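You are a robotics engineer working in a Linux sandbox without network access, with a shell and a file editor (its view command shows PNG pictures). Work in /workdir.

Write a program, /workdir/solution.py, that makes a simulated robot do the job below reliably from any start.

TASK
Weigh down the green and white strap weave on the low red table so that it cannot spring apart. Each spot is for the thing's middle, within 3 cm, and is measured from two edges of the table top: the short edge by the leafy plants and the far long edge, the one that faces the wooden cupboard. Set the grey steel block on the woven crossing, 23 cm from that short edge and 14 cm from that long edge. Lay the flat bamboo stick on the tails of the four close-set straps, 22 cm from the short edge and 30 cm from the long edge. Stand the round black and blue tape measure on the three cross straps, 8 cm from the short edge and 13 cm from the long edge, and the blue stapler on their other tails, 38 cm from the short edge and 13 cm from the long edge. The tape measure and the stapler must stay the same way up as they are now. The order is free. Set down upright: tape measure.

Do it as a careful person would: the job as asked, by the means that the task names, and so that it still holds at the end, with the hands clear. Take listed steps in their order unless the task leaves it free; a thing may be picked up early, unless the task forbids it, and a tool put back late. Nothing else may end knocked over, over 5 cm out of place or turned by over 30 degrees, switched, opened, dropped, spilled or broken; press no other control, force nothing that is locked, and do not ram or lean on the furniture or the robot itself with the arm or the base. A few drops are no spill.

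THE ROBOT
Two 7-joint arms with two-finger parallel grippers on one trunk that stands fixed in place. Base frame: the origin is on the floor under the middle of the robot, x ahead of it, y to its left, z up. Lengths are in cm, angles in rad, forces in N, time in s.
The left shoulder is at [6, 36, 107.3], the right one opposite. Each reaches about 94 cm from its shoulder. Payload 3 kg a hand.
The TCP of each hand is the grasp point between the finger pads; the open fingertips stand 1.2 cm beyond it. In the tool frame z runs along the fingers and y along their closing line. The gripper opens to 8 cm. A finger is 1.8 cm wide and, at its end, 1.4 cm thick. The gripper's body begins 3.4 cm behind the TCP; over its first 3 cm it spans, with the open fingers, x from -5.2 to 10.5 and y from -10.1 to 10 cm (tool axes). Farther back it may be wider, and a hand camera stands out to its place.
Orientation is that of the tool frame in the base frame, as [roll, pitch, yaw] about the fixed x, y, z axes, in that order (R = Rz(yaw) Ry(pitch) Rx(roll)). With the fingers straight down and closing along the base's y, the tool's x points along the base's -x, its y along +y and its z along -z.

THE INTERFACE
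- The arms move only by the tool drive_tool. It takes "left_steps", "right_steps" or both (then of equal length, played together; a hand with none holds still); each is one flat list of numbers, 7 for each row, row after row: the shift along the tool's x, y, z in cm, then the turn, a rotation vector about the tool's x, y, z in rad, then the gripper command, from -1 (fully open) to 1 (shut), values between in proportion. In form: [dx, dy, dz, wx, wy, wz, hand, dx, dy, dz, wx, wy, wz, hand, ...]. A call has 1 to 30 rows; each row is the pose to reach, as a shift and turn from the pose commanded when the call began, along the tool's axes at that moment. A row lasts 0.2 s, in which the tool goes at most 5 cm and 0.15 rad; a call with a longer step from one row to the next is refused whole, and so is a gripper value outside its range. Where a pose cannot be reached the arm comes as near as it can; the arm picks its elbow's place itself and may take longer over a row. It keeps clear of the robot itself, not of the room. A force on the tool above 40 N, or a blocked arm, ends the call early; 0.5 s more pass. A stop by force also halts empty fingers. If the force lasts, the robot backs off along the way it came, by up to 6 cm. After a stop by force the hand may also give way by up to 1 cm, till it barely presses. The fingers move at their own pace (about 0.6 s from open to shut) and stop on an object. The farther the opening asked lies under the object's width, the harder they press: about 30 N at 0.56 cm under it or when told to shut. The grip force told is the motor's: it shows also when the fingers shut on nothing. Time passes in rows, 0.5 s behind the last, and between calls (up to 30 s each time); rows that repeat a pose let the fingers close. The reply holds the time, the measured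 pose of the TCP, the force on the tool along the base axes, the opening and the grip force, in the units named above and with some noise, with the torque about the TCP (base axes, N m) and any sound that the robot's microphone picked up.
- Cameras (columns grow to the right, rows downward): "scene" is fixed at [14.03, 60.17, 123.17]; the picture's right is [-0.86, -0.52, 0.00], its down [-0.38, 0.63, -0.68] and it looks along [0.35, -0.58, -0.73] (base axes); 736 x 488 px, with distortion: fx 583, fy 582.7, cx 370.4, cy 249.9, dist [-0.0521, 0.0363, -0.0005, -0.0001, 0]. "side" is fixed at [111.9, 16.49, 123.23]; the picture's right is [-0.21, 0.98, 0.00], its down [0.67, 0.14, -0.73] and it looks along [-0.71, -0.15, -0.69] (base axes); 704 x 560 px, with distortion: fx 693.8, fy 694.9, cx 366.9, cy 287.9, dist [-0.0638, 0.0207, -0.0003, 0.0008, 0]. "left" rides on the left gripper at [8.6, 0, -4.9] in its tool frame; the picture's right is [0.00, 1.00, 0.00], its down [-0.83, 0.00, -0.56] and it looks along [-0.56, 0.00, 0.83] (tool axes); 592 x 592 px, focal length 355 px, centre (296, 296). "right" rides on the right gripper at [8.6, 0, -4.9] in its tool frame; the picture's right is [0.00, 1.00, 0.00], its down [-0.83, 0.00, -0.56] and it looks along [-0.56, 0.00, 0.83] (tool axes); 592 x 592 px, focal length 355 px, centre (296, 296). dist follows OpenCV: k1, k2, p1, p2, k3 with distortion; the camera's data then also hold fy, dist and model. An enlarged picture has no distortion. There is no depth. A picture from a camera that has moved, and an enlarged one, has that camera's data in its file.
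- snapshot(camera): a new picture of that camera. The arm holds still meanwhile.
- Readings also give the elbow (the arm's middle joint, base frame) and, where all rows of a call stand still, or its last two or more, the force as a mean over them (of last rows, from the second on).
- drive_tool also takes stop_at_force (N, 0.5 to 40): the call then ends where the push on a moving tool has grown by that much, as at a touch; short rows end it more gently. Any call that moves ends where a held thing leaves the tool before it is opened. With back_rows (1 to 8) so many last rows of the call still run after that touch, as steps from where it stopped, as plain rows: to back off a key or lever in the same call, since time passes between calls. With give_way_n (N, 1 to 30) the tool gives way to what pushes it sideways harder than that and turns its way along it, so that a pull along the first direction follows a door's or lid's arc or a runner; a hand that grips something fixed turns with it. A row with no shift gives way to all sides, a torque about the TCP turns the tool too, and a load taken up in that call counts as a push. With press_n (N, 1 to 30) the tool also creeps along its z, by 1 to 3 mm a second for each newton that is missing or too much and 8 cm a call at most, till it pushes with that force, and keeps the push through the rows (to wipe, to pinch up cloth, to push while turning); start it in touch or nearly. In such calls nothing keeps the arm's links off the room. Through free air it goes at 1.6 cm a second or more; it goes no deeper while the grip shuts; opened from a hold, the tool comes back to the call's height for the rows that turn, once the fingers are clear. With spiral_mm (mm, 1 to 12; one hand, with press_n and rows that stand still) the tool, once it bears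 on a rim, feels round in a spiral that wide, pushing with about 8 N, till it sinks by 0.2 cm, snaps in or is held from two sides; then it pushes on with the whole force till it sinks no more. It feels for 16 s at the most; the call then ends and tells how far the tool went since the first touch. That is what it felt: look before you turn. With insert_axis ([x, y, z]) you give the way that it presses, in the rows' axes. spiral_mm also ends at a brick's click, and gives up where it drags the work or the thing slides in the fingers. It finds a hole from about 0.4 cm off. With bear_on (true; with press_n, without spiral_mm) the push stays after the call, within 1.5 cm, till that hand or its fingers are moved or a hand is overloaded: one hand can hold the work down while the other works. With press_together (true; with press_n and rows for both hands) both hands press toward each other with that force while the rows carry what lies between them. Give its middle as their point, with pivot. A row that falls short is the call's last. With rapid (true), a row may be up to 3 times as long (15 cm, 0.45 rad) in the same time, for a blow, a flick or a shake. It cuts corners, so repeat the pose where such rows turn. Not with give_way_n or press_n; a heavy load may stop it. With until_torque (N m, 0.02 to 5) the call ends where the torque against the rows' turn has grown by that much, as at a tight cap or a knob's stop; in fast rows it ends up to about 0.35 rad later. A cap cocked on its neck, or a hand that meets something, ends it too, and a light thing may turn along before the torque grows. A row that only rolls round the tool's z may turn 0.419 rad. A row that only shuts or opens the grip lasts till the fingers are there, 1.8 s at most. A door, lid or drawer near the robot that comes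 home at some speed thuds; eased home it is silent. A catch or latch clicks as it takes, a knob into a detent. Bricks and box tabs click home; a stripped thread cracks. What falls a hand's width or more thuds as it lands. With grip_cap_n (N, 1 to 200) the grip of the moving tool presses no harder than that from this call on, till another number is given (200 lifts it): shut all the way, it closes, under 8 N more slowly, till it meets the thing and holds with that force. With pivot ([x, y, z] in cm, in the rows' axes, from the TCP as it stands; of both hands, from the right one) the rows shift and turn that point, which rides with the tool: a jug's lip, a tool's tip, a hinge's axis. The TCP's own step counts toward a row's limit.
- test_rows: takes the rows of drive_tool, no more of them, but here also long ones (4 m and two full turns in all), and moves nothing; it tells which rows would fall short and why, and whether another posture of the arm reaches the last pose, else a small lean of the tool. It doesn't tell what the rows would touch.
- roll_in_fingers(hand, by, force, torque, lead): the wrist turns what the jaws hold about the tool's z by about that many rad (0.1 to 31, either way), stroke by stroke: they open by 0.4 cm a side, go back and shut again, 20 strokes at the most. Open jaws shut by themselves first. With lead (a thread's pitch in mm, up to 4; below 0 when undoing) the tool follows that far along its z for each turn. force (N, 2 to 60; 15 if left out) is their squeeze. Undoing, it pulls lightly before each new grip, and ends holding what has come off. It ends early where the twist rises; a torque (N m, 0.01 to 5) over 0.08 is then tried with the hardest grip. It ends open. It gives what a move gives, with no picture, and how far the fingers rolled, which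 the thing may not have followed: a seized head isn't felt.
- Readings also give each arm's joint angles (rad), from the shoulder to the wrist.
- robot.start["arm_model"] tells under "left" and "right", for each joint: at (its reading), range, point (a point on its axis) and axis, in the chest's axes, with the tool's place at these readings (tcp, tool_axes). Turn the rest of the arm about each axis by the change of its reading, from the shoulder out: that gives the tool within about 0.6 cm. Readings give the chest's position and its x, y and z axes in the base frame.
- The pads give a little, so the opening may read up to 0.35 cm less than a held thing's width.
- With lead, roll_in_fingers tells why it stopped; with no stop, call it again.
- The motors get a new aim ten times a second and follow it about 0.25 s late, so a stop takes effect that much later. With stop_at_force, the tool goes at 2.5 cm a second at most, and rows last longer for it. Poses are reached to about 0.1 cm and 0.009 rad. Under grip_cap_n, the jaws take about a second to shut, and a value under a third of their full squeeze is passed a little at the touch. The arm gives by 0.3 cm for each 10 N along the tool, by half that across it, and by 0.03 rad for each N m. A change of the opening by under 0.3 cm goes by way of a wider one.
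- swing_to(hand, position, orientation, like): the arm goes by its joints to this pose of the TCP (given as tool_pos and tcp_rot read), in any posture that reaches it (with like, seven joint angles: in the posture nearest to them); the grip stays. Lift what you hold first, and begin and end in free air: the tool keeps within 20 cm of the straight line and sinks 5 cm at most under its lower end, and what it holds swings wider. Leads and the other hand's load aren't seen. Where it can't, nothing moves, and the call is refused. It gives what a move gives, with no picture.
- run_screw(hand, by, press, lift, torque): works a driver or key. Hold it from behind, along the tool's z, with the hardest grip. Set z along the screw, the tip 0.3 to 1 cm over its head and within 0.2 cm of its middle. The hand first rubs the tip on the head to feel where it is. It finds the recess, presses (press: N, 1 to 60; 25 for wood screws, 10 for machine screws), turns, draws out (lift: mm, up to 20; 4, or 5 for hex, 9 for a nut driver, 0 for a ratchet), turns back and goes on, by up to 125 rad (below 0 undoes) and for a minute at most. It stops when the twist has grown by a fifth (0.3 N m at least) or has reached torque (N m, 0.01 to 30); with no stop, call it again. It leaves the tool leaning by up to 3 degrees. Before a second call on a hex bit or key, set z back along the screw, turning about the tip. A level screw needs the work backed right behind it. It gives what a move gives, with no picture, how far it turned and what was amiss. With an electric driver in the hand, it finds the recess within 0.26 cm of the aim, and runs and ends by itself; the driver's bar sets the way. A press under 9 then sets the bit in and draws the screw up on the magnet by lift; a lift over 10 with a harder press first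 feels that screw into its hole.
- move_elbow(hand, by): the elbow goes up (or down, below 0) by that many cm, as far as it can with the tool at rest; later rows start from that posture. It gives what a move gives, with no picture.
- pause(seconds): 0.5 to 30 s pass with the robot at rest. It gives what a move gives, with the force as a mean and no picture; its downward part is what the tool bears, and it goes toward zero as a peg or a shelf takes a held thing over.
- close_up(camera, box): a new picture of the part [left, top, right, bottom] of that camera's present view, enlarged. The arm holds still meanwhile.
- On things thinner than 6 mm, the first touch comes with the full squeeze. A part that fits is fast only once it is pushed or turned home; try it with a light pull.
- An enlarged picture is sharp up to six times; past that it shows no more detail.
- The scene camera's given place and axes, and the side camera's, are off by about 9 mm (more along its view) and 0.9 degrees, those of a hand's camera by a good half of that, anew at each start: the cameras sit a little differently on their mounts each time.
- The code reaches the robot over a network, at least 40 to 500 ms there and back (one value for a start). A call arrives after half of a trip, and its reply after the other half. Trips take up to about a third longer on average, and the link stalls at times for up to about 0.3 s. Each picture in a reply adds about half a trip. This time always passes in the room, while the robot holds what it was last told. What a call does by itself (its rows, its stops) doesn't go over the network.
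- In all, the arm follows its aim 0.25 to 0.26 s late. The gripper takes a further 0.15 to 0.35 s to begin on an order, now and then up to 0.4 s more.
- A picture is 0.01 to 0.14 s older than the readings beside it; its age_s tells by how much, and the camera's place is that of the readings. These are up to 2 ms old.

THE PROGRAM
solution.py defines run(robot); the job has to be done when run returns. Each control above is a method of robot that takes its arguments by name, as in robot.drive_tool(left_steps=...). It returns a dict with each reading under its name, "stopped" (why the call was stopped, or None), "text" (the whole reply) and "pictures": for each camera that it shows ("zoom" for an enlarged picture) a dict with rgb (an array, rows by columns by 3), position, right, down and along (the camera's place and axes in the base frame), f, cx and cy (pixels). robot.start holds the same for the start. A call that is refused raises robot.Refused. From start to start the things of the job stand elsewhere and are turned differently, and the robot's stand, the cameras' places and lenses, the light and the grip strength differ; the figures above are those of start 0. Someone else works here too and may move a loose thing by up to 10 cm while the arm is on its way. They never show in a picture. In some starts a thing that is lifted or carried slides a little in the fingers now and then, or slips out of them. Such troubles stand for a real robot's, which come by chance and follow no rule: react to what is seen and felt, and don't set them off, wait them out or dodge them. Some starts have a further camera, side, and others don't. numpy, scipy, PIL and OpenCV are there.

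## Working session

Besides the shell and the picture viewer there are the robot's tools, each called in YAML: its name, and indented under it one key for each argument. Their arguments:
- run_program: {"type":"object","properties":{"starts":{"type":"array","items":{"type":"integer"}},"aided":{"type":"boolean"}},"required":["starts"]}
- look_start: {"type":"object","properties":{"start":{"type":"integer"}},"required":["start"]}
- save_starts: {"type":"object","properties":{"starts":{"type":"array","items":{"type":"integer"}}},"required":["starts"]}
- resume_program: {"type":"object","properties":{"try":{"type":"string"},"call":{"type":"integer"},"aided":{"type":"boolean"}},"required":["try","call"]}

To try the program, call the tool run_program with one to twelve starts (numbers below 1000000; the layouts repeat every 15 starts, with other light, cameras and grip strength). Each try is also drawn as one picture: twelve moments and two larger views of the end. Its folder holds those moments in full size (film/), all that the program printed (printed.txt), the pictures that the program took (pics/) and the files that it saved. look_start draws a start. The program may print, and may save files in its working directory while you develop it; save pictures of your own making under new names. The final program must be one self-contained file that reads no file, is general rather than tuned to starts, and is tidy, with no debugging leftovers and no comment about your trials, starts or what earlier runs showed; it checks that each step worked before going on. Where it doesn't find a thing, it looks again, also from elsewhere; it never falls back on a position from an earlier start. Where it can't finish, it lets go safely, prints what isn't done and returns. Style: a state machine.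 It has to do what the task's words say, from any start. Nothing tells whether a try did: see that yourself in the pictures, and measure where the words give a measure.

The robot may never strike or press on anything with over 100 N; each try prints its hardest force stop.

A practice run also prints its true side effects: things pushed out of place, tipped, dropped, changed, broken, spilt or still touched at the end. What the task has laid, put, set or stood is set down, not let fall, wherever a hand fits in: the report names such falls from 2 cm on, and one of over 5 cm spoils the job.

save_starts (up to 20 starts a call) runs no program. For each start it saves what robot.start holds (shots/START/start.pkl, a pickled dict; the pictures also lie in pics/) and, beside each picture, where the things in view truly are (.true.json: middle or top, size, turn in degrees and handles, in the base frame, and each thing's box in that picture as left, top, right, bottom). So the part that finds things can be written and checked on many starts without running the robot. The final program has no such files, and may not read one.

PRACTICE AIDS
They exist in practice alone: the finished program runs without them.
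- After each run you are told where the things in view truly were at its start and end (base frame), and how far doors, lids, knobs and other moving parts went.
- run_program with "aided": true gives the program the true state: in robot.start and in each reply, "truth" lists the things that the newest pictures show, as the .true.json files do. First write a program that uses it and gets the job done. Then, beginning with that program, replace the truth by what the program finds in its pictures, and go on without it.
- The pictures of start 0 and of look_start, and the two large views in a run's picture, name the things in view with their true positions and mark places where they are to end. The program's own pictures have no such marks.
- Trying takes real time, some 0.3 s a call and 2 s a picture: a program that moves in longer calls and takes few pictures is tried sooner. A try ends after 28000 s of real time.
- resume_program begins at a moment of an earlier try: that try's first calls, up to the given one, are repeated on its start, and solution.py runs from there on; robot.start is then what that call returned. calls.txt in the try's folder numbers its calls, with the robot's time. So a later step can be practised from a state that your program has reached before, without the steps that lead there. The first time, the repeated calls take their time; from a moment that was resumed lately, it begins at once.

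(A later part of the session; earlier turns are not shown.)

```bash
cd /workdir && cat parts/50_job.py dev.py mk.sh
```

```text
# ----------------------------------------------------------------- the job

class State(Enum):
    SURVEY = auto()
    FIND = auto()
    PLAN = auto()
    APPROACH = auto()
    GRASP = auto()
    CARRY = auto()
    SET_DOWN = auto()
    INSPECT = auto()
    RECOVER = auto()
    FINISH = auto()
    ENDED = auto()


TRAVEL_HEIGHT = 15.0    # of an empty hand over the table
LOOK_HEIGHT = 11.0
MOST_MOVES = 24


class Job:
    """The state machine; each state's method does its step, checks it and names the next state."""

    def __init__(self, robot):
        self.robot = robot
        self.arms = {hand: Arm(robot, hand) for hand in HANDS}
        self.views = [View(arm.camera, robot.start["pictures"][hand])
                      for hand, arm in self.arms.items() if hand in robot.start["pictures"]]
        self.table = self.planner = self.move = self.route = None
        self.things, self.all_just_seen = {}, False
        self.surveys = self.moves = 0

    def run(self):
        state = State.SURVEY
        while state is not State.ENDED:
            state = getattr(self, state.name.lower())()

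    @property
    def arm(self):
        return self.arms[self.move.hand]

    # Looking around

    def look_from(self, x, y, out, height, yaw, tilt):
        """A picture from each hand, the two standing mirrored about the line y."""
        ways = {}
        for arm in self.arms.values():
            side = arm.reach.side
            pose = arm.pose((x, y + side * out, height), -side * np.radians(yaw), np.radians(tilt))
            ways[arm] = list(between([arm.aim, pose], 4.0, 0.13)) + [pose] * 2
        drive(ways)
        return [arm.look() for arm in self.arms.values()]

    def park_pose(self, arm):
        """Out of the other arm's way, with the camera on the table."""
        x, y, _ = arm.reach.shoulder
        return arm.pose((x + 33, y, self.table.height + 37), -arm.reach.side * np.radians(70))

    def survey(self):
        """Calibrate the hand cameras and measure the table; on failure, again from elsewhere."""
        x, y = ((50, 0), (42, 0), (56, 5), (48, -6))[self.surveys]
        self.surveys += 1
        height = self.arms["left"].reach.shoulder[2] - 20
        self.views += self.look_from(x, y, 20, height, 0, 22) + self.look_from(x + 2, y, 24, height - 2, 90, 15)
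        level = calibrate(self.views[-10:])
        self.table = level and find_table(self.views[2:] or self.views, level)
        if self.table:
            self.planner = Planner(self.table, {hand: arm.reach for hand, arm in self.arms.items()})
            self.views = self.views[-4:]
            return State.FIND
        return State.SURVEY if self.surveys < 4 else State.FINISH

    def find(self):
        """Find all four things from above, looking from further places while one is missing."""
        x, y, _ = self.table.to_world(self.table.size / 2)
        views, self.views = self.views, []
        outlooks = [(-2, 24, 34, 90, 15), (-4, 19, 36, 0, 22), (4, 22, 28, 60, 20), (-12, 22, 28, 45, 12)]
        while True:
            self.things = find_things(views, self.table) if views else {}
            if len(self.things) == len(KINDS) or not outlooks:
                break
            ahead, out, height, yaw, tilt = outlooks.pop(0)
            views = views[-2:] + self.look_from(x + ahead, y, out, self.table.height + height, yaw, tilt)
        self.table.straps = map_straps(views, self.table, self.things.values())
        self.all_just_seen = True
        return State.PLAN

    def confirm(self, kind, view):
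        """The thing as a close view shows it near where it is believed to be, or None."""
        thing = self.things[kind]
        in_front = [other for other in self.things.values() if other.kind is not kind and hides(other, thing, view)]
        return find_thing(kind, [view], self.table, in_front, [thing])

    # Moving one thing

    def plan(self):
        """Choose the next move, or end once a fresh look shows nothing left that can be done."""
        self.move = self.planner.next_move(self.things) if self.moves < MOST_MOVES else None
        if self.move is None:
            return State.FINISH if self.all_just_seen else State.FIND
        self.moves += 1
        return State.APPROACH

    def approach(self):
        """Hover over the thing and make sure that it, and the others, are still where they were."""
        arm, kind = self.arm, self.move.thing.kind
        other = next(a for a in self.arms.values() if a is not arm)
        self.all_just_seen = False
        if np.linalg.norm(other.aim[0] - self.park_pose(other)[0]) > 1:
            other.go(self.park_pose(other))
        position, yaw = self.move.grip.pose(self.move.thing)
        hover, look = (arm.pose((*position[:2], self.table.height + h), yaw) for h in (TRAVEL_HEIGHT, LOOK_HEIGHT))
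        ends = [self.move.grip.pose(end) for end in (self.move.thing, self.move.target)]
        for count in (1, 2):
            if not arm.can_reach([hover] + [arm.pose(*end) for end in ends[:count]]):
                arm.reach.out_of_reach.append(ends[count - 1])
                return State.PLAN
        if arm.go(hover, look):
            return State.RECOVER
        views = [arm.look(), other.look()]
        thing = self.confirm(kind, views[0])
        if thing is None or any(is_gone(t, self.things, views, self.table) for t in self.things.values()):
            print(f"Things are not where they were before taking the {kind.name}; looking again.")
            return State.RECOVER
        shift = np.linalg.norm(thing.foot - self.things[kind].foot)
        self.things[kind] = thing
        move = self.planner.best_move(thing, self.move.target, self.things, [arm.hand], self.move.grip.twist)
        if move is None or shift > 1.5:
            return State.PLAN
        self.move, self.route = move, self.planner.route(move, self.things)
        return State.GRASP

    def grasp(self):
        """Lower the fingers beside the thing, shut them and check the width of what they hold."""
        arm, move, kind = self.arm, self.move, self.move.thing.kind
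        points = obstacles(self.table, [t for t in self.things.values() if t.kind is not kind])
        arm.gap_asked, _ = free_gap(move.grip, move.thing, points)
        position, yaw = move.grip.pose(move.thing)
        above = arm.pose((*position[:2], self.table.height + LOOK_HEIGHT - 2), yaw)
        arm.go(above, step=0.5)
        if not self.reach_down(position[2], kind):
            print(f"The fingers met something on the way down to the {kind.name}.")
            return State.RECOVER
        arm.set_gap(kind.grip_width)
        arm.set_gap(0.0)
        if not self.holds():
            print(f"The fingers did not get the {kind.name}.")
            return State.RECOVER
        return State.CARRY

    def reach_down(self, height, kind):
        """Down to the grip's height; for a flat thing, till just above where the fingertips feel the top."""
        arm = self.arm
        if height - FINGERTIP - self.table.height > 0.3:
            return not arm.go_to_height(height, step=0.5, stop_at_force=4.0)
        if arm.go_to_height(height + 0.9, step=0.5, stop_at_force=4.0):
            return False
        touched = arm.go_to_height(height - 0.9, step=0.09, stop_at_force=2.5)
        level = arm.position[2]
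        arm.go_to_height(level + 0.12)
        return bool(touched) and level < height + kind.size[2] - 0.25

    def holds(self):
        return abs(self.arm.gap - self.move.thing.kind.grip_width + 0.1) < 0.6

    def carry(self):
        """Lift the thing and bring it over its target, stopping if it is lost."""
        arm = self.arm
        poses = [(position, yaw, 0.0) for position, yaw in self.route]
        stopped = arm.go(poses[0], step=0.6) or not self.holds() or arm.go(*poses[1:], step=1.6, swing=0.1)
        if stopped or not self.holds():
            print(f"The {self.move.thing.kind.name} was not brought over its place: {stopped}")
            return State.RECOVER
        return State.SET_DOWN

    def lower_until_borne(self, height):
        """Lower the held thing gently to the table, which it should meet at about this TCP height."""
        arm, kind = self.arm, self.move.thing.kind
        push = 2.5 + 0.5 * kind.weight * (kind.weight > 5)
        return (arm.go_to_height(min(height + 1.2, arm.aim[0][2]), step=0.3, stop_at_force=push)
                or arm.go_to_height(height - 0.9, step=0.1, stop_at_force=push))

    def set_down(self):
        """Let go only when the table bears the thing."""
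        arm, move, kind = self.arm, self.move, self.move.thing.kind
        touched = self.lower_until_borne(move.grip.pose(move.target)[0][2])
        if not touched or not self.holds():
            print(f"The {kind.name} was not felt to meet the table.")
            return State.RECOVER
        points = obstacles(self.table, [t for t in self.things.values() if t.kind is not kind])
        self.let_go(free_gap(move.grip, move.target, points)[0])
        self.things[kind] = move.target
        return State.INSPECT

    def let_go(self, gap):
        arm = self.arm
        arm.set_gap(arm.gap + 0.5)
        arm.set_gap(gap)
        arm.go_to_height(self.table.height + LOOK_HEIGHT - 2, step=1.2)
        arm.gap_asked = FULL_GAP
        arm.go_to_height(self.table.height + LOOK_HEIGHT + 1, step=0.8)

    def inspect(self):
        """See where the thing really stands."""
        kind = self.move.thing.kind
        thing = self.confirm(kind, self.arm.look())
        self.arm.go_to_height(self.table.height + TRAVEL_HEIGHT)
        if thing is None:
            return State.FIND
        self.things[kind] = thing
        return State.PLAN

    def recover(self):
        """Put down whatever is held, rise clear and look at everything afresh."""
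        arm = self.arm
        if arm.gap_asked == 0 and arm.gap > 0.8:
            self.lower_until_borne(self.table.height + self.move.grip.height)
            self.let_go(arm.gap + 1.4)
        arm.go_to_height(max(arm.aim[0][2], self.table.height + LOOK_HEIGHT), step=1.5)
        arm.gap_asked = FULL_GAP
        arm.go_to_height(max(arm.aim[0][2], self.table.height + TRAVEL_HEIGHT), step=1.0)
        return State.FIND

    def finish(self):
        """Clear the hands and tell how things stand."""
        if self.table is None:
            print("Not done: the red table was not found, so nothing was moved.")
            return State.ENDED
        drive({arm: list(between([arm.aim, self.park_pose(arm)], 4.0, 0.13)) or [arm.aim]
               for arm in self.arms.values()})
        for kind in KINDS:
            if kind not in self.things:
                print(f"Not done: the {kind.name} was not found the right way up.")
            else:
                miss = self.table.miss(self.things[kind])
                print(f"{'Done' if miss <= 3 else 'Not done'}: the {kind.name} is {miss:.1f} cm from its spot.")
        return State.ENDED


def run(robot):
    Job(robot).run()


# ---- development harness (not part of the final program)
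import pickle as _pk, time as _tm, builtins as _bi
_N={'tape measure':'tape','stapler':'stap','steel weight':'block','bamboo packing stick':'stick'}
class _Proxy:
    def __init__(s,r,log):
        s.r=r; s.start=r.start; s.Refused=r.Refused; s.log=log; s.shots=[(h,r.start,None) for h in HANDS]; s.n=0; s.prev={}
    def __getattr__(s,name):
        def call(**k):
            rep=getattr(s.r,name)(**k); s.n+=1
            line=f'{s.n} {name} '
            if name=='snapshot': s.shots.append((k['camera'],rep,s.n)); line+=k['camera']
            elif name=='test_rows': line+=rep['text'][:200]
            else:
                hs=[h for h in HANDS if h+'_steps' in k] or HANDS
                for h in hs:
                    line+=f"{h[0]} n={len(k.get(h+'_steps',[]))//7} p={rep[h+'_tool_pos']} F={rep[h+'_force']} gap={rep[h+'_finger_gap']} gf={rep[h+'_grasp_force']} "
                    if len(hs)==1: line+=f"T={rep[h+'_wrist_torque']} "
                line+=f"t={rep['time_s']} {k.get('stop_at_force','')} {rep['stopped'] or ''} "+' '.join(f'{a}={rep[a]}' for a in rep if 'sound' in a or 'heard' in a)
            for t in rep.get('truth') or []:
                if t['name'] in _N or 'strap' in t['name'] or t['name']=='stapler arm':
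                    v=(tuple(t['centre']),t.get('yaw'),t.get('tilt'),t.get('now')); o=s.prev.get(t['name'])
                    if o is None: s.prev[t['name']]=v
                    elif (np.abs(np.subtract(v[0],o[0])).max()>.25 or abs((v[2] or 0)-(o[2] or 0))>1 or abs((v[3] or 0)-(o[3] or 0))>.5) and not (t['name']=='stapler arm' and abs(v[3]-o[3])<.5):
                        line+=f" <{_N.get(t['name'],t['name'][:11])} {v[0]} y{v[1]} t{v[2]} {v[3] or ''}>"; s.prev[t['name']]=v
            s.log.write(line+'\n'); s.log.flush()
            return rep
        return call
def run(robot):
    log=open('log.txt','w'); p=_Proxy(robot,log); job=Job(p); t0=_tm.process_time()
    def pr(*a): _bi.print(*a); log.write('PRINT '+' '.join(map(str,a))+'\n')
    globals()['print']=pr
    def wrap_(name):
        f=getattr(job,name)
        def g():
            log.write(f'== {name} cpu={_tm.process_time()-t0:.1f}\n'); r=f()
            for l in dict.fromkeys(map(str,globals().get('LOG',[]))): log.write('   LOG '+l.replace('np.float64','').replace('array','')+'\n')
            globals().get('LOG',[]).clear()
            if name in('find','inspect'): log.write('   things '+' '.join(f'{k.name}:{t.foot[:2].round(1)},{np.degrees(t.yaw):.0f},miss {job.table.miss(t):.1f};' for k,t in job.things.items())+f' h={job.table.height:.2f}\n')
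            if name in('plan','approach') and job.move: m=job.move; log.write(f'   move {m.thing.kind.name} {m.hand} {m.grip} {m.thing.foot.round(2)} -> {m.target.foot.round(1)} yaw {np.degrees(m.target.yaw):.0f} cost {m.cost:.2f}\n')
            if name=='approach' and r is State.GRASP: log.write('   route '+' '.join(f'{q.round(1)},{np.degrees(y):.0f}' for q,y in job.route)+'\n')
            return r
        setattr(job,name,g)
    for st in State:
        if hasattr(job,st.name.lower()): wrap_(st.name.lower())
    try: job.run()
    finally: _pk.dump(p.shots,open('shots.pkl','wb'))
cd /workdir; cat parts/*.py > sol.py; cat sol.py dev.py > solution.py; python3 -c "import solution"
```

```bash
cd /workdir && sh mk.sh
```

```text
(no output)
```

run_program:
  starts: [0]
  aided: true

```text
start 0: the program ran to its end; ended at 155 s after 91 calls; force stops 0; side effects: none; picture: runs/006_start0/film.png
truly, at the start (base frame, cm): steel weight middle [59.6, 31.8, 53.2], turned 90.0 degrees; red table top top [55.0, 5.0, 52.0], turned 88.0 degrees; bamboo packing stick middle [34.3, -17.5, 52.4], turned 90.0 degrees; tape measure middle [48.5, 11.3, 55.4], turned 90.0 degrees; stapler middle [37.7, 28.0, 53.6], turned 90.0 degrees; far cross strap on the red table middle [61.8, -8.8, 52.2]; first long strap on the red table middle [62.6, -7.0, 52.1]; second long strap on the red table middle [58.7, -5.8, 52.1]; middle cross strap on the red table middle [64.8, -5.7, 52.1]; third long strap on the red table middle [64.2, -3.4, 52.6]; fourth long strap on the red table middle [61.1, -1.6, 52.1]; near cross strap on the red table middle [68.0, -2.9, 52.3]; stapler arm middle [37.7, 28.1, 56.1], turned to -0.0 degrees (shut 0.0, open 9.0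); low table middle [55.0, 5.0, 26.0], turned 88.0 degrees; spare strap on the red table middle [49.5, 14.7, 52.1]
truly, at the end (base frame, cm): steel weight middle [62.4, -3.6, 53.4], turned 88.0 degrees; red table top top [55.0, 5.0, 52.0], turned 88.0 degrees; bamboo packing stick middle [46.5, -4.0, 52.5], turned 89.0 degrees; tape measure middle [62.9, -18.6, 55.4], turned -2.0 degrees; stapler middle [63.8, 11.5, 53.7], turned 178.0 degrees; spare strap on the red table middle [49.2, 14.7, 52.1]
truly, parts that move: stapler arm turns from 0 (shut) to 9 (open) degrees: -0 at the start, -0 to 0.2 on the way, -0 at the end
Done: the tape measure is 0.2 cm from its spot.
Done: the steel block is 0.1 cm from its spot.
Done: the stapler is 0.1 cm from its spot.
Done: the bamboo stick is 0.2 cm from its spot.
```

```bash
cd /workdir && cut -c1-260 runs/006_start0/log.txt
```

```text
== survey cpu=0.0
1 drive_tool l n=8 p=[50.0, 19.83, 87.3] F=[-0.1, -0.2, -0.7] gap=8.03 gf=0.1 r n=8 p=[50.13, -20.0, 87.15] F=[0.0, 1.1, 0.6] gap=8.02 gf=0.1 t=2.4   
2 snapshot left
3 snapshot right
4 drive_tool l n=15 p=[51.97, 23.98, 85.31] F=[-0.3, 0.4, -0.1] gap=8.03 gf=0.0 r n=15 p=[51.99, -23.99, 85.26] F=[0.2, -0.3, 0.3] gap=8.02 gf=0.1 t=6.3   
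5 snapshot left
6 snapshot right
== find cpu=8.6
   LOG ('stapler', ([37.7, 28.1]), (0.98), (1.74), (2.5))
   LOG ('tape measure', ([48.5, 11.4]), (0.86), (1.39), (3.8))
   LOG ('steel block', ([59.6, 31.9]), (0.91), (1.81), (2.0))
   LOG ('bamboo stick', ([ 34.3, -17.5]), (0.97), (1.8), (2.3))
   things stapler:[37.7 28.1],90,miss 31.0; tape measure:[48.5 11.4],92,miss 33.3; steel block:[59.6 31.9],90,miss 35.5; bamboo stick:[ 34.3 -17.5],90,miss 18.1; h=51.96
== plan cpu=12.7
   move tape measure right Grip(along=np.float64(0.0), height=4.2, twist=0.0) [48.55 11.44 51.96] -> [ 62.9 -18.6  52. ] yaw 358 cost 0.66
== approach cpu=12.7
7 drive_tool l n=5 p=[39.15, 36.19, 88.87] F=[0.7, -0.7, 0.0] gap=8.03 gf=0.1 T=[-0.02, 0.03, 0.0] t=20.3   
8 test_rows every row is in reach
9 test_rows every row is in reach
10 drive_tool r n=12 p=[48.52, 11.52, 63.19] F=[0.2, 0.1, 0.7] gap=8.02 gf=0.0 T=[-0.03, -0.01, 0.03] t=23.4   
11 snapshot right
12 snapshot left
   LOG ('tape measure', ([48.3, 11.3]), (0.88), (1.41), (1.0))
   LOG ('gone?', 'stapler', ([0.98]))
   LOG ('gone?', 'tape measure', ([0.88, 0.8 ]))
   LOG ('gone?', 'steel block', ([0.95]))
   LOG ('gone?', 'bamboo stick', ([], dtype=float64))
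   move tape measure right Grip(along=np.float64(0.0), height=4.2, twist=0.0) [48.32 11.26 51.96] -> [ 62.9 -18.6  52. ] yaw 358 cost 0.68
   route [48.3 11.3 59.2],95 [55.6 -3.6 59.2],46 [55.6 -3.6 59.2],46 [ 62.9 -18.6  59.2],-2
== grasp cpu=13.2
13 drive_tool r n=5 p=[48.33, 11.29, 60.94] F=[-0.1, 0.2, 0.1] gap=5.21 gf=0.0 T=[0.01, 0.02, 0.0] t=25.7   
14 drive_tool r n=10 p=[48.31, 11.3, 56.11] F=[0.0, 0.2, 0.1] gap=5.21 gf=0.0 T=[0.01, 0.01, 0.01] t=28.2 4.0  
15 drive_tool r n=2 p=[48.32, 11.3, 56.13] F=[0.4, -0.1, 0.4] gap=3.28 gf=3.2 T=[0.0, 0.05, -0.02] t=30.2   
16 drive_tool r n=2 p=[48.33, 11.3, 56.13] F=[-0.1, -0.3, -0.1] gap=3.21 gf=28.4 T=[-0.02, 0.06, 0.02] t=31.3    <spare strap (49.2, 14.7, 52.1) yNone tNone >
== carry cpu=13.2
17 drive_tool r n=5 p=[48.23, 11.23, 59.14] F=[0.5, -0.5, -2.3] gap=3.21 gf=29.0 T=[-0.02, -0.04, -0.04] t=32.9    <tape (48.2, 11.2, 58.4) y94.0 t1 >
18 drive_tool r n=22 p=[63.01, -18.51, 59.17] F=[0.7, -0.3, -3.5] gap=3.21 gf=28.4 T=[0.06, 0.02, 0.0] t=38.0    <tape (63.0, -18.5, 58.4) y-3.0 t1 >
== set_down cpu=13.2
19 drive_tool r n=6 p=[62.88, -18.56, 57.35] F=[-0.2, -0.1, -3.0] gap=3.21 gf=28.3 T=[-0.03, -0.02, 0.02] t=39.8 2.5   <tape (62.8, -18.6, 56.6) y-3.0 t1 >
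20 drive_tool r n=21 p=[62.9, -18.56, 56.17] F=[0.0, 0.2, -2.5] gap=3.21 gf=28.6 T=[0.03, 0.02, 0.01] t=43.2 2.5 stopped in row 14 (right hand): the force on the tool changed by as much as was asked; the commanded pose now lies on the row's line, as far along 
21 drive_tool r n=2 p=[62.91, -18.57, 56.18] F=[-0.4, -0.4, 0.0] gap=3.7 gf=0.0 T=[-0.02, 0.04, 0.01] t=44.7   
22 drive_tool r n=2 p=[62.9, -18.57, 56.18] F=[-0.4, -0.6, -0.2] gap=5.21 gf=0.1 T=[0.03, 0.01, -0.01] t=45.8   
23 drive_tool r n=4 p=[62.85, -18.65, 60.96] F=[-0.2, -0.7, -0.3] gap=5.21 gf=0.0 T=[0.02, 0.02, 0.02] t=47.2   
24 drive_tool r n=4 p=[62.89, -18.63, 63.89] F=[-0.2, -0.1, -0.7] gap=8.0 gf=0.1 T=[0.05, -0.01, 0.06] t=48.6   
== inspect cpu=13.3
25 snapshot right
26 drive_tool r n=1 p=[62.78, -18.69, 66.76] F=[0.1, -0.2, -0.2] gap=8.0 gf=0.1 T=[0.02, 0.01, 0.03] t=49.6   
   LOG ('tape measure', ([ 62.9, -18.7]), (0.94), (1.43), (1.0))
   things stapler:[37.7 28.1],90,miss 31.0; tape measure:[ 62.9 -18.7],353,miss 0.2; steel block:[59.6 31.9],90,miss 35.5; bamboo stick:[ 34.3 -17.5],90,miss 18.1; h=51.96
== plan cpu=13.4
   move steel block left Grip(along=np.float64(0.0), height=1.7, twist=3.141592653589793) [59.61 31.86 51.96] -> [62.4 -3.5 52. ] yaw 88 cost 0.55
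== approach cpu=13.5
27 drive_tool r n=10 p=[38.75, -36.03, 89.02] F=[0.4, 0.4, 0.3] gap=8.0 gf=0.1 T=[-0.01, 0.02, 0.02] t=52.2   
28 test_rows every row is in reach
29 test_rows every row is in reach
30 drive_tool l n=9 p=[59.85, 32.16, 62.89] F=[0.1, 0.0, -0.3] gap=8.03 gf=0.1 T=[-0.01, -0.01, 0.0] t=54.9   
31 snapshot left
32 snapshot right
   LOG ('steel block', ([59.6, 31.9]), (0.9), (1.9), (0.8))
   LOG ('gone?', 'stapler', ([], dtype=float64))
   LOG ('gone?', 'tape measure', ([0.69]))
   LOG ('gone?', 'steel block', ([0.9]))
   LOG ('gone?', 'bamboo stick', ([0.89]))
   move steel block left Grip(along=np.float64(0.0), height=1.7, twist=3.141592653589793) [59.58 31.87 51.96] -> [62.4 -3.5 52. ] yaw 88 cost 0.54
   route [59.6 31.9 56.7],-90 [61.  14.2 56.7],-91 [61.  14.2 56.7],-91 [62.4 -3.5 56.7],-92
== grasp cpu=14.0
33 drive_tool l n=5 p=[59.7, 32.01, 60.9] F=[0.6, -0.4, -0.1] gap=5.99 gf=0.1 T=[-0.01, 0.0, 0.03] t=57.3   
34 drive_tool l n=15 p=[59.67, 31.94, 53.52] F=[-0.7, -0.4, -0.1] gap=5.99 gf=0.0 T=[0.0, 0.03, 0.03] t=60.9 4.0  
35 drive_tool l n=2 p=[59.63, 31.93, 53.52] F=[-1.4, -0.3, 0.7] gap=4.01 gf=0.6 T=[0.01, -0.05, 0.02] t=62.2   
36 drive_tool l n=2 p=[59.63, 31.94, 53.52] F=[-0.7, 0.2, 0.3] gap=3.97 gf=29.7 T=[0.0, 0.0, 0.13] t=63.6   
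== carry cpu=14.1
37 drive_tool l n=5 p=[59.7, 31.92, 56.54] F=[0.3, 0.6, -9.1] gap=3.97 gf=30.0 T=[0.05, 0.04, -0.02] t=65.3    <block (59.7, 31.8, 56.2) y90.0 t0 >
38 drive_tool l n=22 p=[62.11, -0.52, 56.47] F=[-0.2, 0.0, -8.9] gap=3.97 gf=30.0 T=[0.0, -0.01, 0.01] t=70.5    <block (62.1, -0.7, 56.2) y88.0 t0 >
39 drive_tool l n=2 p=[62.35, -3.46, 56.41] F=[-0.1, -0.7, -8.7] gap=3.97 gf=29.9 T=[-0.01, 0.01, -0.02] t=71.6    <block (62.3, -3.6, 56.1) y88.0 t0 >
== set_down cpu=14.1
40 drive_tool l n=6 p=[62.32, -3.36, 54.69] F=[-0.1, -0.2, -9.7] gap=3.97 gf=30.1 T=[0.01, 0.01, 0.03] t=73.3 7.1   <block (62.3, -3.5, 54.4) y88.0 t0 >
41 drive_tool l n=21 p=[62.36, -3.42, 53.71] F=[-0.2, 0.0, -6.7] gap=3.97 gf=30.4 T=[0.01, -0.02, -0.01] t=76.8 7.1 stopped in row 14 (left hand): the force on the tool changed by as much as was asked; the commanded pose now lies on the row's line, as far alon
42 drive_tool l n=2 p=[62.45, -3.36, 53.65] F=[-0.7, 0.4, -1.1] gap=4.5 gf=0.0 T=[-0.03, 0.0, 0.03] t=78.3   
43 drive_tool l n=2 p=[62.44, -3.36, 53.64] F=[0.1, 0.1, -0.2] gap=6.01 gf=0.1 T=[-0.01, 0.0, -0.01] t=79.7   
44 drive_tool l n=7 p=[62.36, -3.42, 60.94] F=[-0.7, -0.4, 0.4] gap=6.01 gf=0.1 T=[-0.03, 0.0, 0.0] t=81.7   
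45 drive_tool l n=4 p=[62.32, -3.33, 63.93] F=[-0.2, -0.5, -0.3] gap=7.98 gf=0.0 T=[0.0, 0.01, -0.02] t=83.1   
== inspect cpu=14.2
46 snapshot left
47 drive_tool l n=1 p=[62.33, -3.24, 66.95] F=[-1.0, 0.7, 0.2] gap=7.98 gf=0.1 T=[0.03, 0.02, -0.02] t=84.2   
   LOG ('steel block', ([62.4, -3.6]), (0.95), (1.5), (1.0))
   things stapler:[37.7 28.1],90,miss 31.0; tape measure:[ 62.9 -18.7],353,miss 0.2; steel block:[62.4 -3.6],88,miss 0.1; bamboo stick:[ 34.3 -17.5],90,miss 18.1; h=51.96
== plan cpu=14.3
   move stapler left Grip(along=np.float64(0.5), height=4.1, twist=3.141592653589793) [37.73 28.14 51.96] -> [63.9 11.4 52. ] yaw 178 cost 0.72
== approach cpu=14.3
48 test_rows every row is in reach
49 test_rows every row is in reach
50 drive_tool l n=12 p=[37.62, 28.76, 62.92] F=[-0.4, -0.3, 0.2] gap=7.98 gf=0.1 T=[0.04, 0.02, 0.0] t=87.4   
51 snapshot left
52 snapshot right
   LOG ('stapler', ([37.6, 28. ]), (1.01), (1.84), (1.0))
   LOG ('gone?', 'stapler', ([0.96]))
   LOG ('gone?', 'tape measure', ([0.62]))
   LOG ('gone?', 'steel block', ([0.82]))
   LOG ('gone?', 'bamboo stick', ([0.92]))
   move stapler left Grip(along=np.float64(0.5), height=4.1, twist=3.141592653589793) [37.65 28.01 51.96] -> [63.9 11.4 52. ] yaw 178 cost 0.72
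   route [37.6 28.5 59.1],-90 [50.5 20.  59.1],-46 [50.5 20.  59.1],-46 [63.4 11.4 59.1],-2
== grasp cpu=14.7
53 drive_tool l n=5 p=[37.53, 28.48, 60.85] F=[-0.3, 0.4, 0.8] gap=5.29 gf=0.1 T=[0.0, 0.04, -0.02] t=89.5   
54 drive_tool l n=10 p=[37.58, 28.43, 55.99] F=[-0.4, 0.6, -0.9] gap=5.29 gf=0.2 T=[-0.01, 0.01, 0.01] t=92.1 4.0  
55 drive_tool l n=2 p=[37.6, 28.43, 56.0] F=[0.7, 0.0, 0.9] gap=3.56 gf=11.7 T=[-0.09, 0.05, -0.03] t=93.5   
56 drive_tool l n=2 p=[37.6, 28.43, 56.01] F=[0.0, 0.6, -0.2] gap=3.53 gf=29.8 T=[-0.08, 0.08, 0.0] t=94.9   
== carry cpu=14.7
57 drive_tool l n=5 p=[37.54, 28.41, 59.0] F=[0.5, -0.9, -1.8] gap=3.53 gf=29.4 T=[-0.03, 0.03, 0.02] t=96.5    <stap (37.6, 28.0, 56.6) y90.0 t1 >
58 drive_tool l n=20 p=[63.2, 11.56, 59.12] F=[0.2, 0.5, -2.5] gap=3.53 gf=29.4 T=[-0.05, -0.08, 0.0] t=101.1    <stap (63.6, 11.6, 56.7) y178.0 t1 >
== set_down cpu=14.7
59 drive_tool l n=6 p=[63.39, 11.41, 57.27] F=[0.4, 0.7, -2.7] gap=3.53 gf=29.5 T=[-0.01, -0.01, 0.02] t=102.8 2.5   <stap (63.8, 11.5, 54.9) y178.0 t1 >
60 drive_tool l n=21 p=[63.36, 11.47, 56.14] F=[0.4, 0.9, -1.9] gap=3.53 gf=29.7 T=[0.03, -0.04, 0.01] t=106.2 2.5 stopped in row 14 (left hand): the force on the tool changed by as much as was asked; the commanded pose now lies on the row's line, as far along
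61 drive_tool l n=2 p=[63.37, 11.47, 56.11] F=[0.0, 0.0, -0.1] gap=4.03 gf=0.1 T=[0.0, -0.03, 0.01] t=107.7   
62 drive_tool l n=2 p=[63.37, 11.48, 56.11] F=[-0.6, -0.8, 0.4] gap=5.35 gf=0.1 T=[-0.03, -0.02, -0.01] t=109.0   
63 drive_tool l n=5 p=[63.36, 11.53, 60.93] F=[0.5, 0.2, 0.0] gap=5.35 gf=0.1 T=[0.0, 0.02, 0.0] t=110.6   
64 drive_tool l n=4 p=[63.24, 11.52, 63.83] F=[-0.3, 0.6, 0.5] gap=8.02 gf=0.0 T=[0.0, 0.01, 0.01] t=112.0   
== inspect cpu=14.8
65 snapshot left
66 drive_tool l n=1 p=[63.43, 11.54, 66.95] F=[-0.5, 0.4, 0.2] gap=8.02 gf=0.1 T=[-0.02, 0.02, -0.02] t=112.9   
   LOG ('stapler', ([63.8, 11.6]), (1.0), (1.78), (1.0))
   things stapler:[63.8 11.6],178,miss 0.2; tape measure:[ 62.9 -18.7],353,miss 0.2; steel block:[62.4 -3.6],88,miss 0.1; bamboo stick:[ 34.3 -17.5],90,miss 18.1; h=51.96
== plan cpu=14.9
   move bamboo stick left Grip(along=np.float64(0.0), height=1.3, twist=3.141592653589793) [ 34.31 -17.48  51.96] -> [46.4 -4.  52. ] yaw 88 cost 0.06
== approach cpu=14.9
67 test_rows every row is in reach
68 test_rows every row is in reach
69 drive_tool l n=13 p=[34.26, -17.55, 63.35] F=[-0.3, 0.1, -0.2] gap=8.02 gf=0.0 T=[0.02, 0.0, -0.01] t=116.4   
70 snapshot left
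71 snapshot right
   LOG ('bamboo stick', ([ 34.4, -17.5]), (0.99), (1.94), (1.0))
   LOG ('gone?', 'stapler', ([0.66]))
   LOG ('gone?', 'tape measure', ([0.6]))
   LOG ('gone?', 'steel block', ([0.82]))
   LOG ('gone?', 'bamboo stick', ([0.95, 0.78]))
   move bamboo stick left Grip(along=np.float64(0.0), height=1.3, twist=3.141592653589793) [ 34.36 -17.48  51.96] -> [46.4 -4.  52. ] yaw 88 cost 0.06
   route [ 34.4 -17.5  56.3],-90 [ 40.4 -10.7  56.3],-91 [ 40.4 -10.7  56.3],-91 [46.4 -4.  56.3],-92
== grasp cpu=15.3
72 drive_tool l n=5 p=[34.36, -17.42, 61.12] F=[-0.3, 0.6, 0.5] gap=3.84 gf=0.1 T=[0.01, -0.01, 0.02] t=118.7   
73 drive_tool l n=14 p=[34.29, -17.43, 54.3] F=[-0.2, 0.1, -0.6] gap=3.84 gf=0.1 T=[-0.01, 0.01, -0.02] t=122.0 4.0  
74 drive_tool l n=20 p=[34.29, -17.52, 53.23] F=[0.7, 0.3, 0.0] gap=3.84 gf=0.0 T=[-0.01, 0.03, 0.02] t=125.5 2.5 stopped in row 14 (left hand): the force on the tool changed by as much as was asked; the commanded pose now lies on the row's line, as far along 
75 drive_tool l n=1 p=[34.33, -17.52, 53.35] F=[0.5, 0.4, -0.6] gap=3.84 gf=0.0 T=[0.0, 0.01, -0.01] t=126.2   
76 drive_tool l n=2 p=[34.32, -17.52, 53.34] F=[0.0, -0.2, -0.8] gap=1.95 gf=3.1 T=[0.0, -0.02, -0.01] t=127.6   
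77 drive_tool l n=2 p=[34.32, -17.52, 53.35] F=[0.4, 0.8, 0.6] gap=1.85 gf=28.4 T=[0.01, 0.0, -0.04] t=129.0   
== carry cpu=15.4
78 drive_tool l n=5 p=[34.42, -17.43, 56.31] F=[-0.4, -0.5, -0.1] gap=1.85 gf=28.0 T=[-0.02, 0.01, 0.01] t=130.6    <stick (34.4, -17.4, 55.4) y90.0 t0 >
79 drive_tool l n=12 p=[46.44, -4.07, 56.36] F=[-0.9, -0.5, 0.3] gap=1.85 gf=27.9 T=[-0.01, 0.0, 0.0] t=133.6    <stick (46.4, -4.0, 55.4) y88.0 t0 >
== set_down cpu=15.4
80 drive_tool l n=6 p=[46.47, -4.04, 54.44] F=[-0.6, -0.5, 0.3] gap=1.85 gf=28.6 T=[0.01, 0.0, 0.01] t=135.3 2.5   <stick (46.5, -4.0, 53.5) y88.0 t0 >
81 drive_tool l n=21 p=[46.48, -4.13, 53.41] F=[0.3, 0.7, 1.9] gap=1.85 gf=28.5 T=[-0.04, 0.01, -0.02] t=138.6 2.5 stopped in row 13 (left hand): the force on the tool changed by as much as was asked; the commanded pose now lies on the row's line, as far along
82 drive_tool l n=2 p=[46.43, -4.09, 53.43] F=[0.7, -0.4, 0.1] gap=2.33 gf=0.0 T=[0.0, 0.02, 0.01] t=140.0   
83 drive_tool l n=2 p=[46.43, -4.09, 53.43] F=[-0.3, -0.2, -0.1] gap=3.94 gf=0.1 T=[0.02, 0.02, 0.03] t=141.2   
84 drive_tool l n=7 p=[46.33, -4.03, 60.9] F=[-0.6, -0.5, 0.3] gap=3.94 gf=0.0 T=[0.02, 0.02, 0.03] t=143.2   
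85 drive_tool l n=4 p=[46.49, -4.09, 63.87] F=[-0.7, 0.3, -0.3] gap=7.92 gf=0.1 T=[-0.02, -0.03, 0.0] t=144.6   
== inspect cpu=15.4
86 snapshot left
87 drive_tool l n=1 p=[46.57, -4.29, 66.91] F=[-0.6, -0.1, -0.2] gap=7.92 gf=0.0 T=[0.02, 0.02, 0.0] t=146.3   
   LOG ('bamboo stick', ([46.5, -4. ]), (0.98), (1.93), (1.0))
   things stapler:[63.8 11.6],178,miss 0.2; tape measure:[ 62.9 -18.7],353,miss 0.2; steel block:[62.4 -3.6],88,miss 0.1; bamboo stick:[46.5 -4. ],89,miss 0.2; h=51.96
== plan cpu=15.5
== find cpu=15.5
88 drive_tool l n=12 p=[52.85, 29.07, 86.11] F=[0.2, 0.2, -1.0] gap=7.92 gf=0.0 r n=12 p=[52.58, -18.78, 86.06] F=[0.9, -0.2, -0.3] gap=8.0 gf=0.0 t=149.2   
89 snapshot left
90 snapshot right
   LOG ('stapler', ([63.8, 11.6]), (0.93), (1.71), (1.4))
   LOG ('stapler', ([63.8, 11.5]), (0.93), (1.71), (1.4))
   LOG ('tape measure', ([ 63. , -18.4]), (0.65), (1.42), (1.8))
   LOG ('tape measure', ([ 62.9, -18.4]), (0.64), (1.42), (1.8))
   LOG ('steel block', ([62.4, -3.4]), (0.88), (0.67), (2.0))
   LOG ('steel block', ([62.3, -3.4]), (0.88), (0.67), (2.0))
   LOG ('bamboo stick', ([46.5, -4.1]), (0.99), (1.77), (2.0))
   LOG ('bamboo stick', ([46.5, -3.9]), (0.99), (1.77), (2.0))
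   things stapler:[63.8 11.5],177,miss 0.1; tape measure:[ 63.  -18.4],-3,miss 0.2; steel block:[62.4 -3.4],87,miss 0.1; bamboo stick:[46.5 -3.9],89,miss 0.2; h=51.96
== plan cpu=18.7
== finish cpu=18.7
91 drive_tool l n=6 p=[39.18, 36.24, 89.31] F=[-0.6, 0.4, 0.6] gap=7.92 gf=0.0 r n=6 p=[38.74, -36.02, 89.02] F=[-1.4, 0.2, -0.8] gap=8.0 gf=0.0 t=155.2   
PRINT Done: the tape measure is 0.2 cm from its spot.
PRINT Done: the steel block is 0.1 cm from its spot.
PRINT Done: the stapler is 0.1 cm from its spot.
PRINT Done: the bamboo stick is 0.2 cm from its spot.
```

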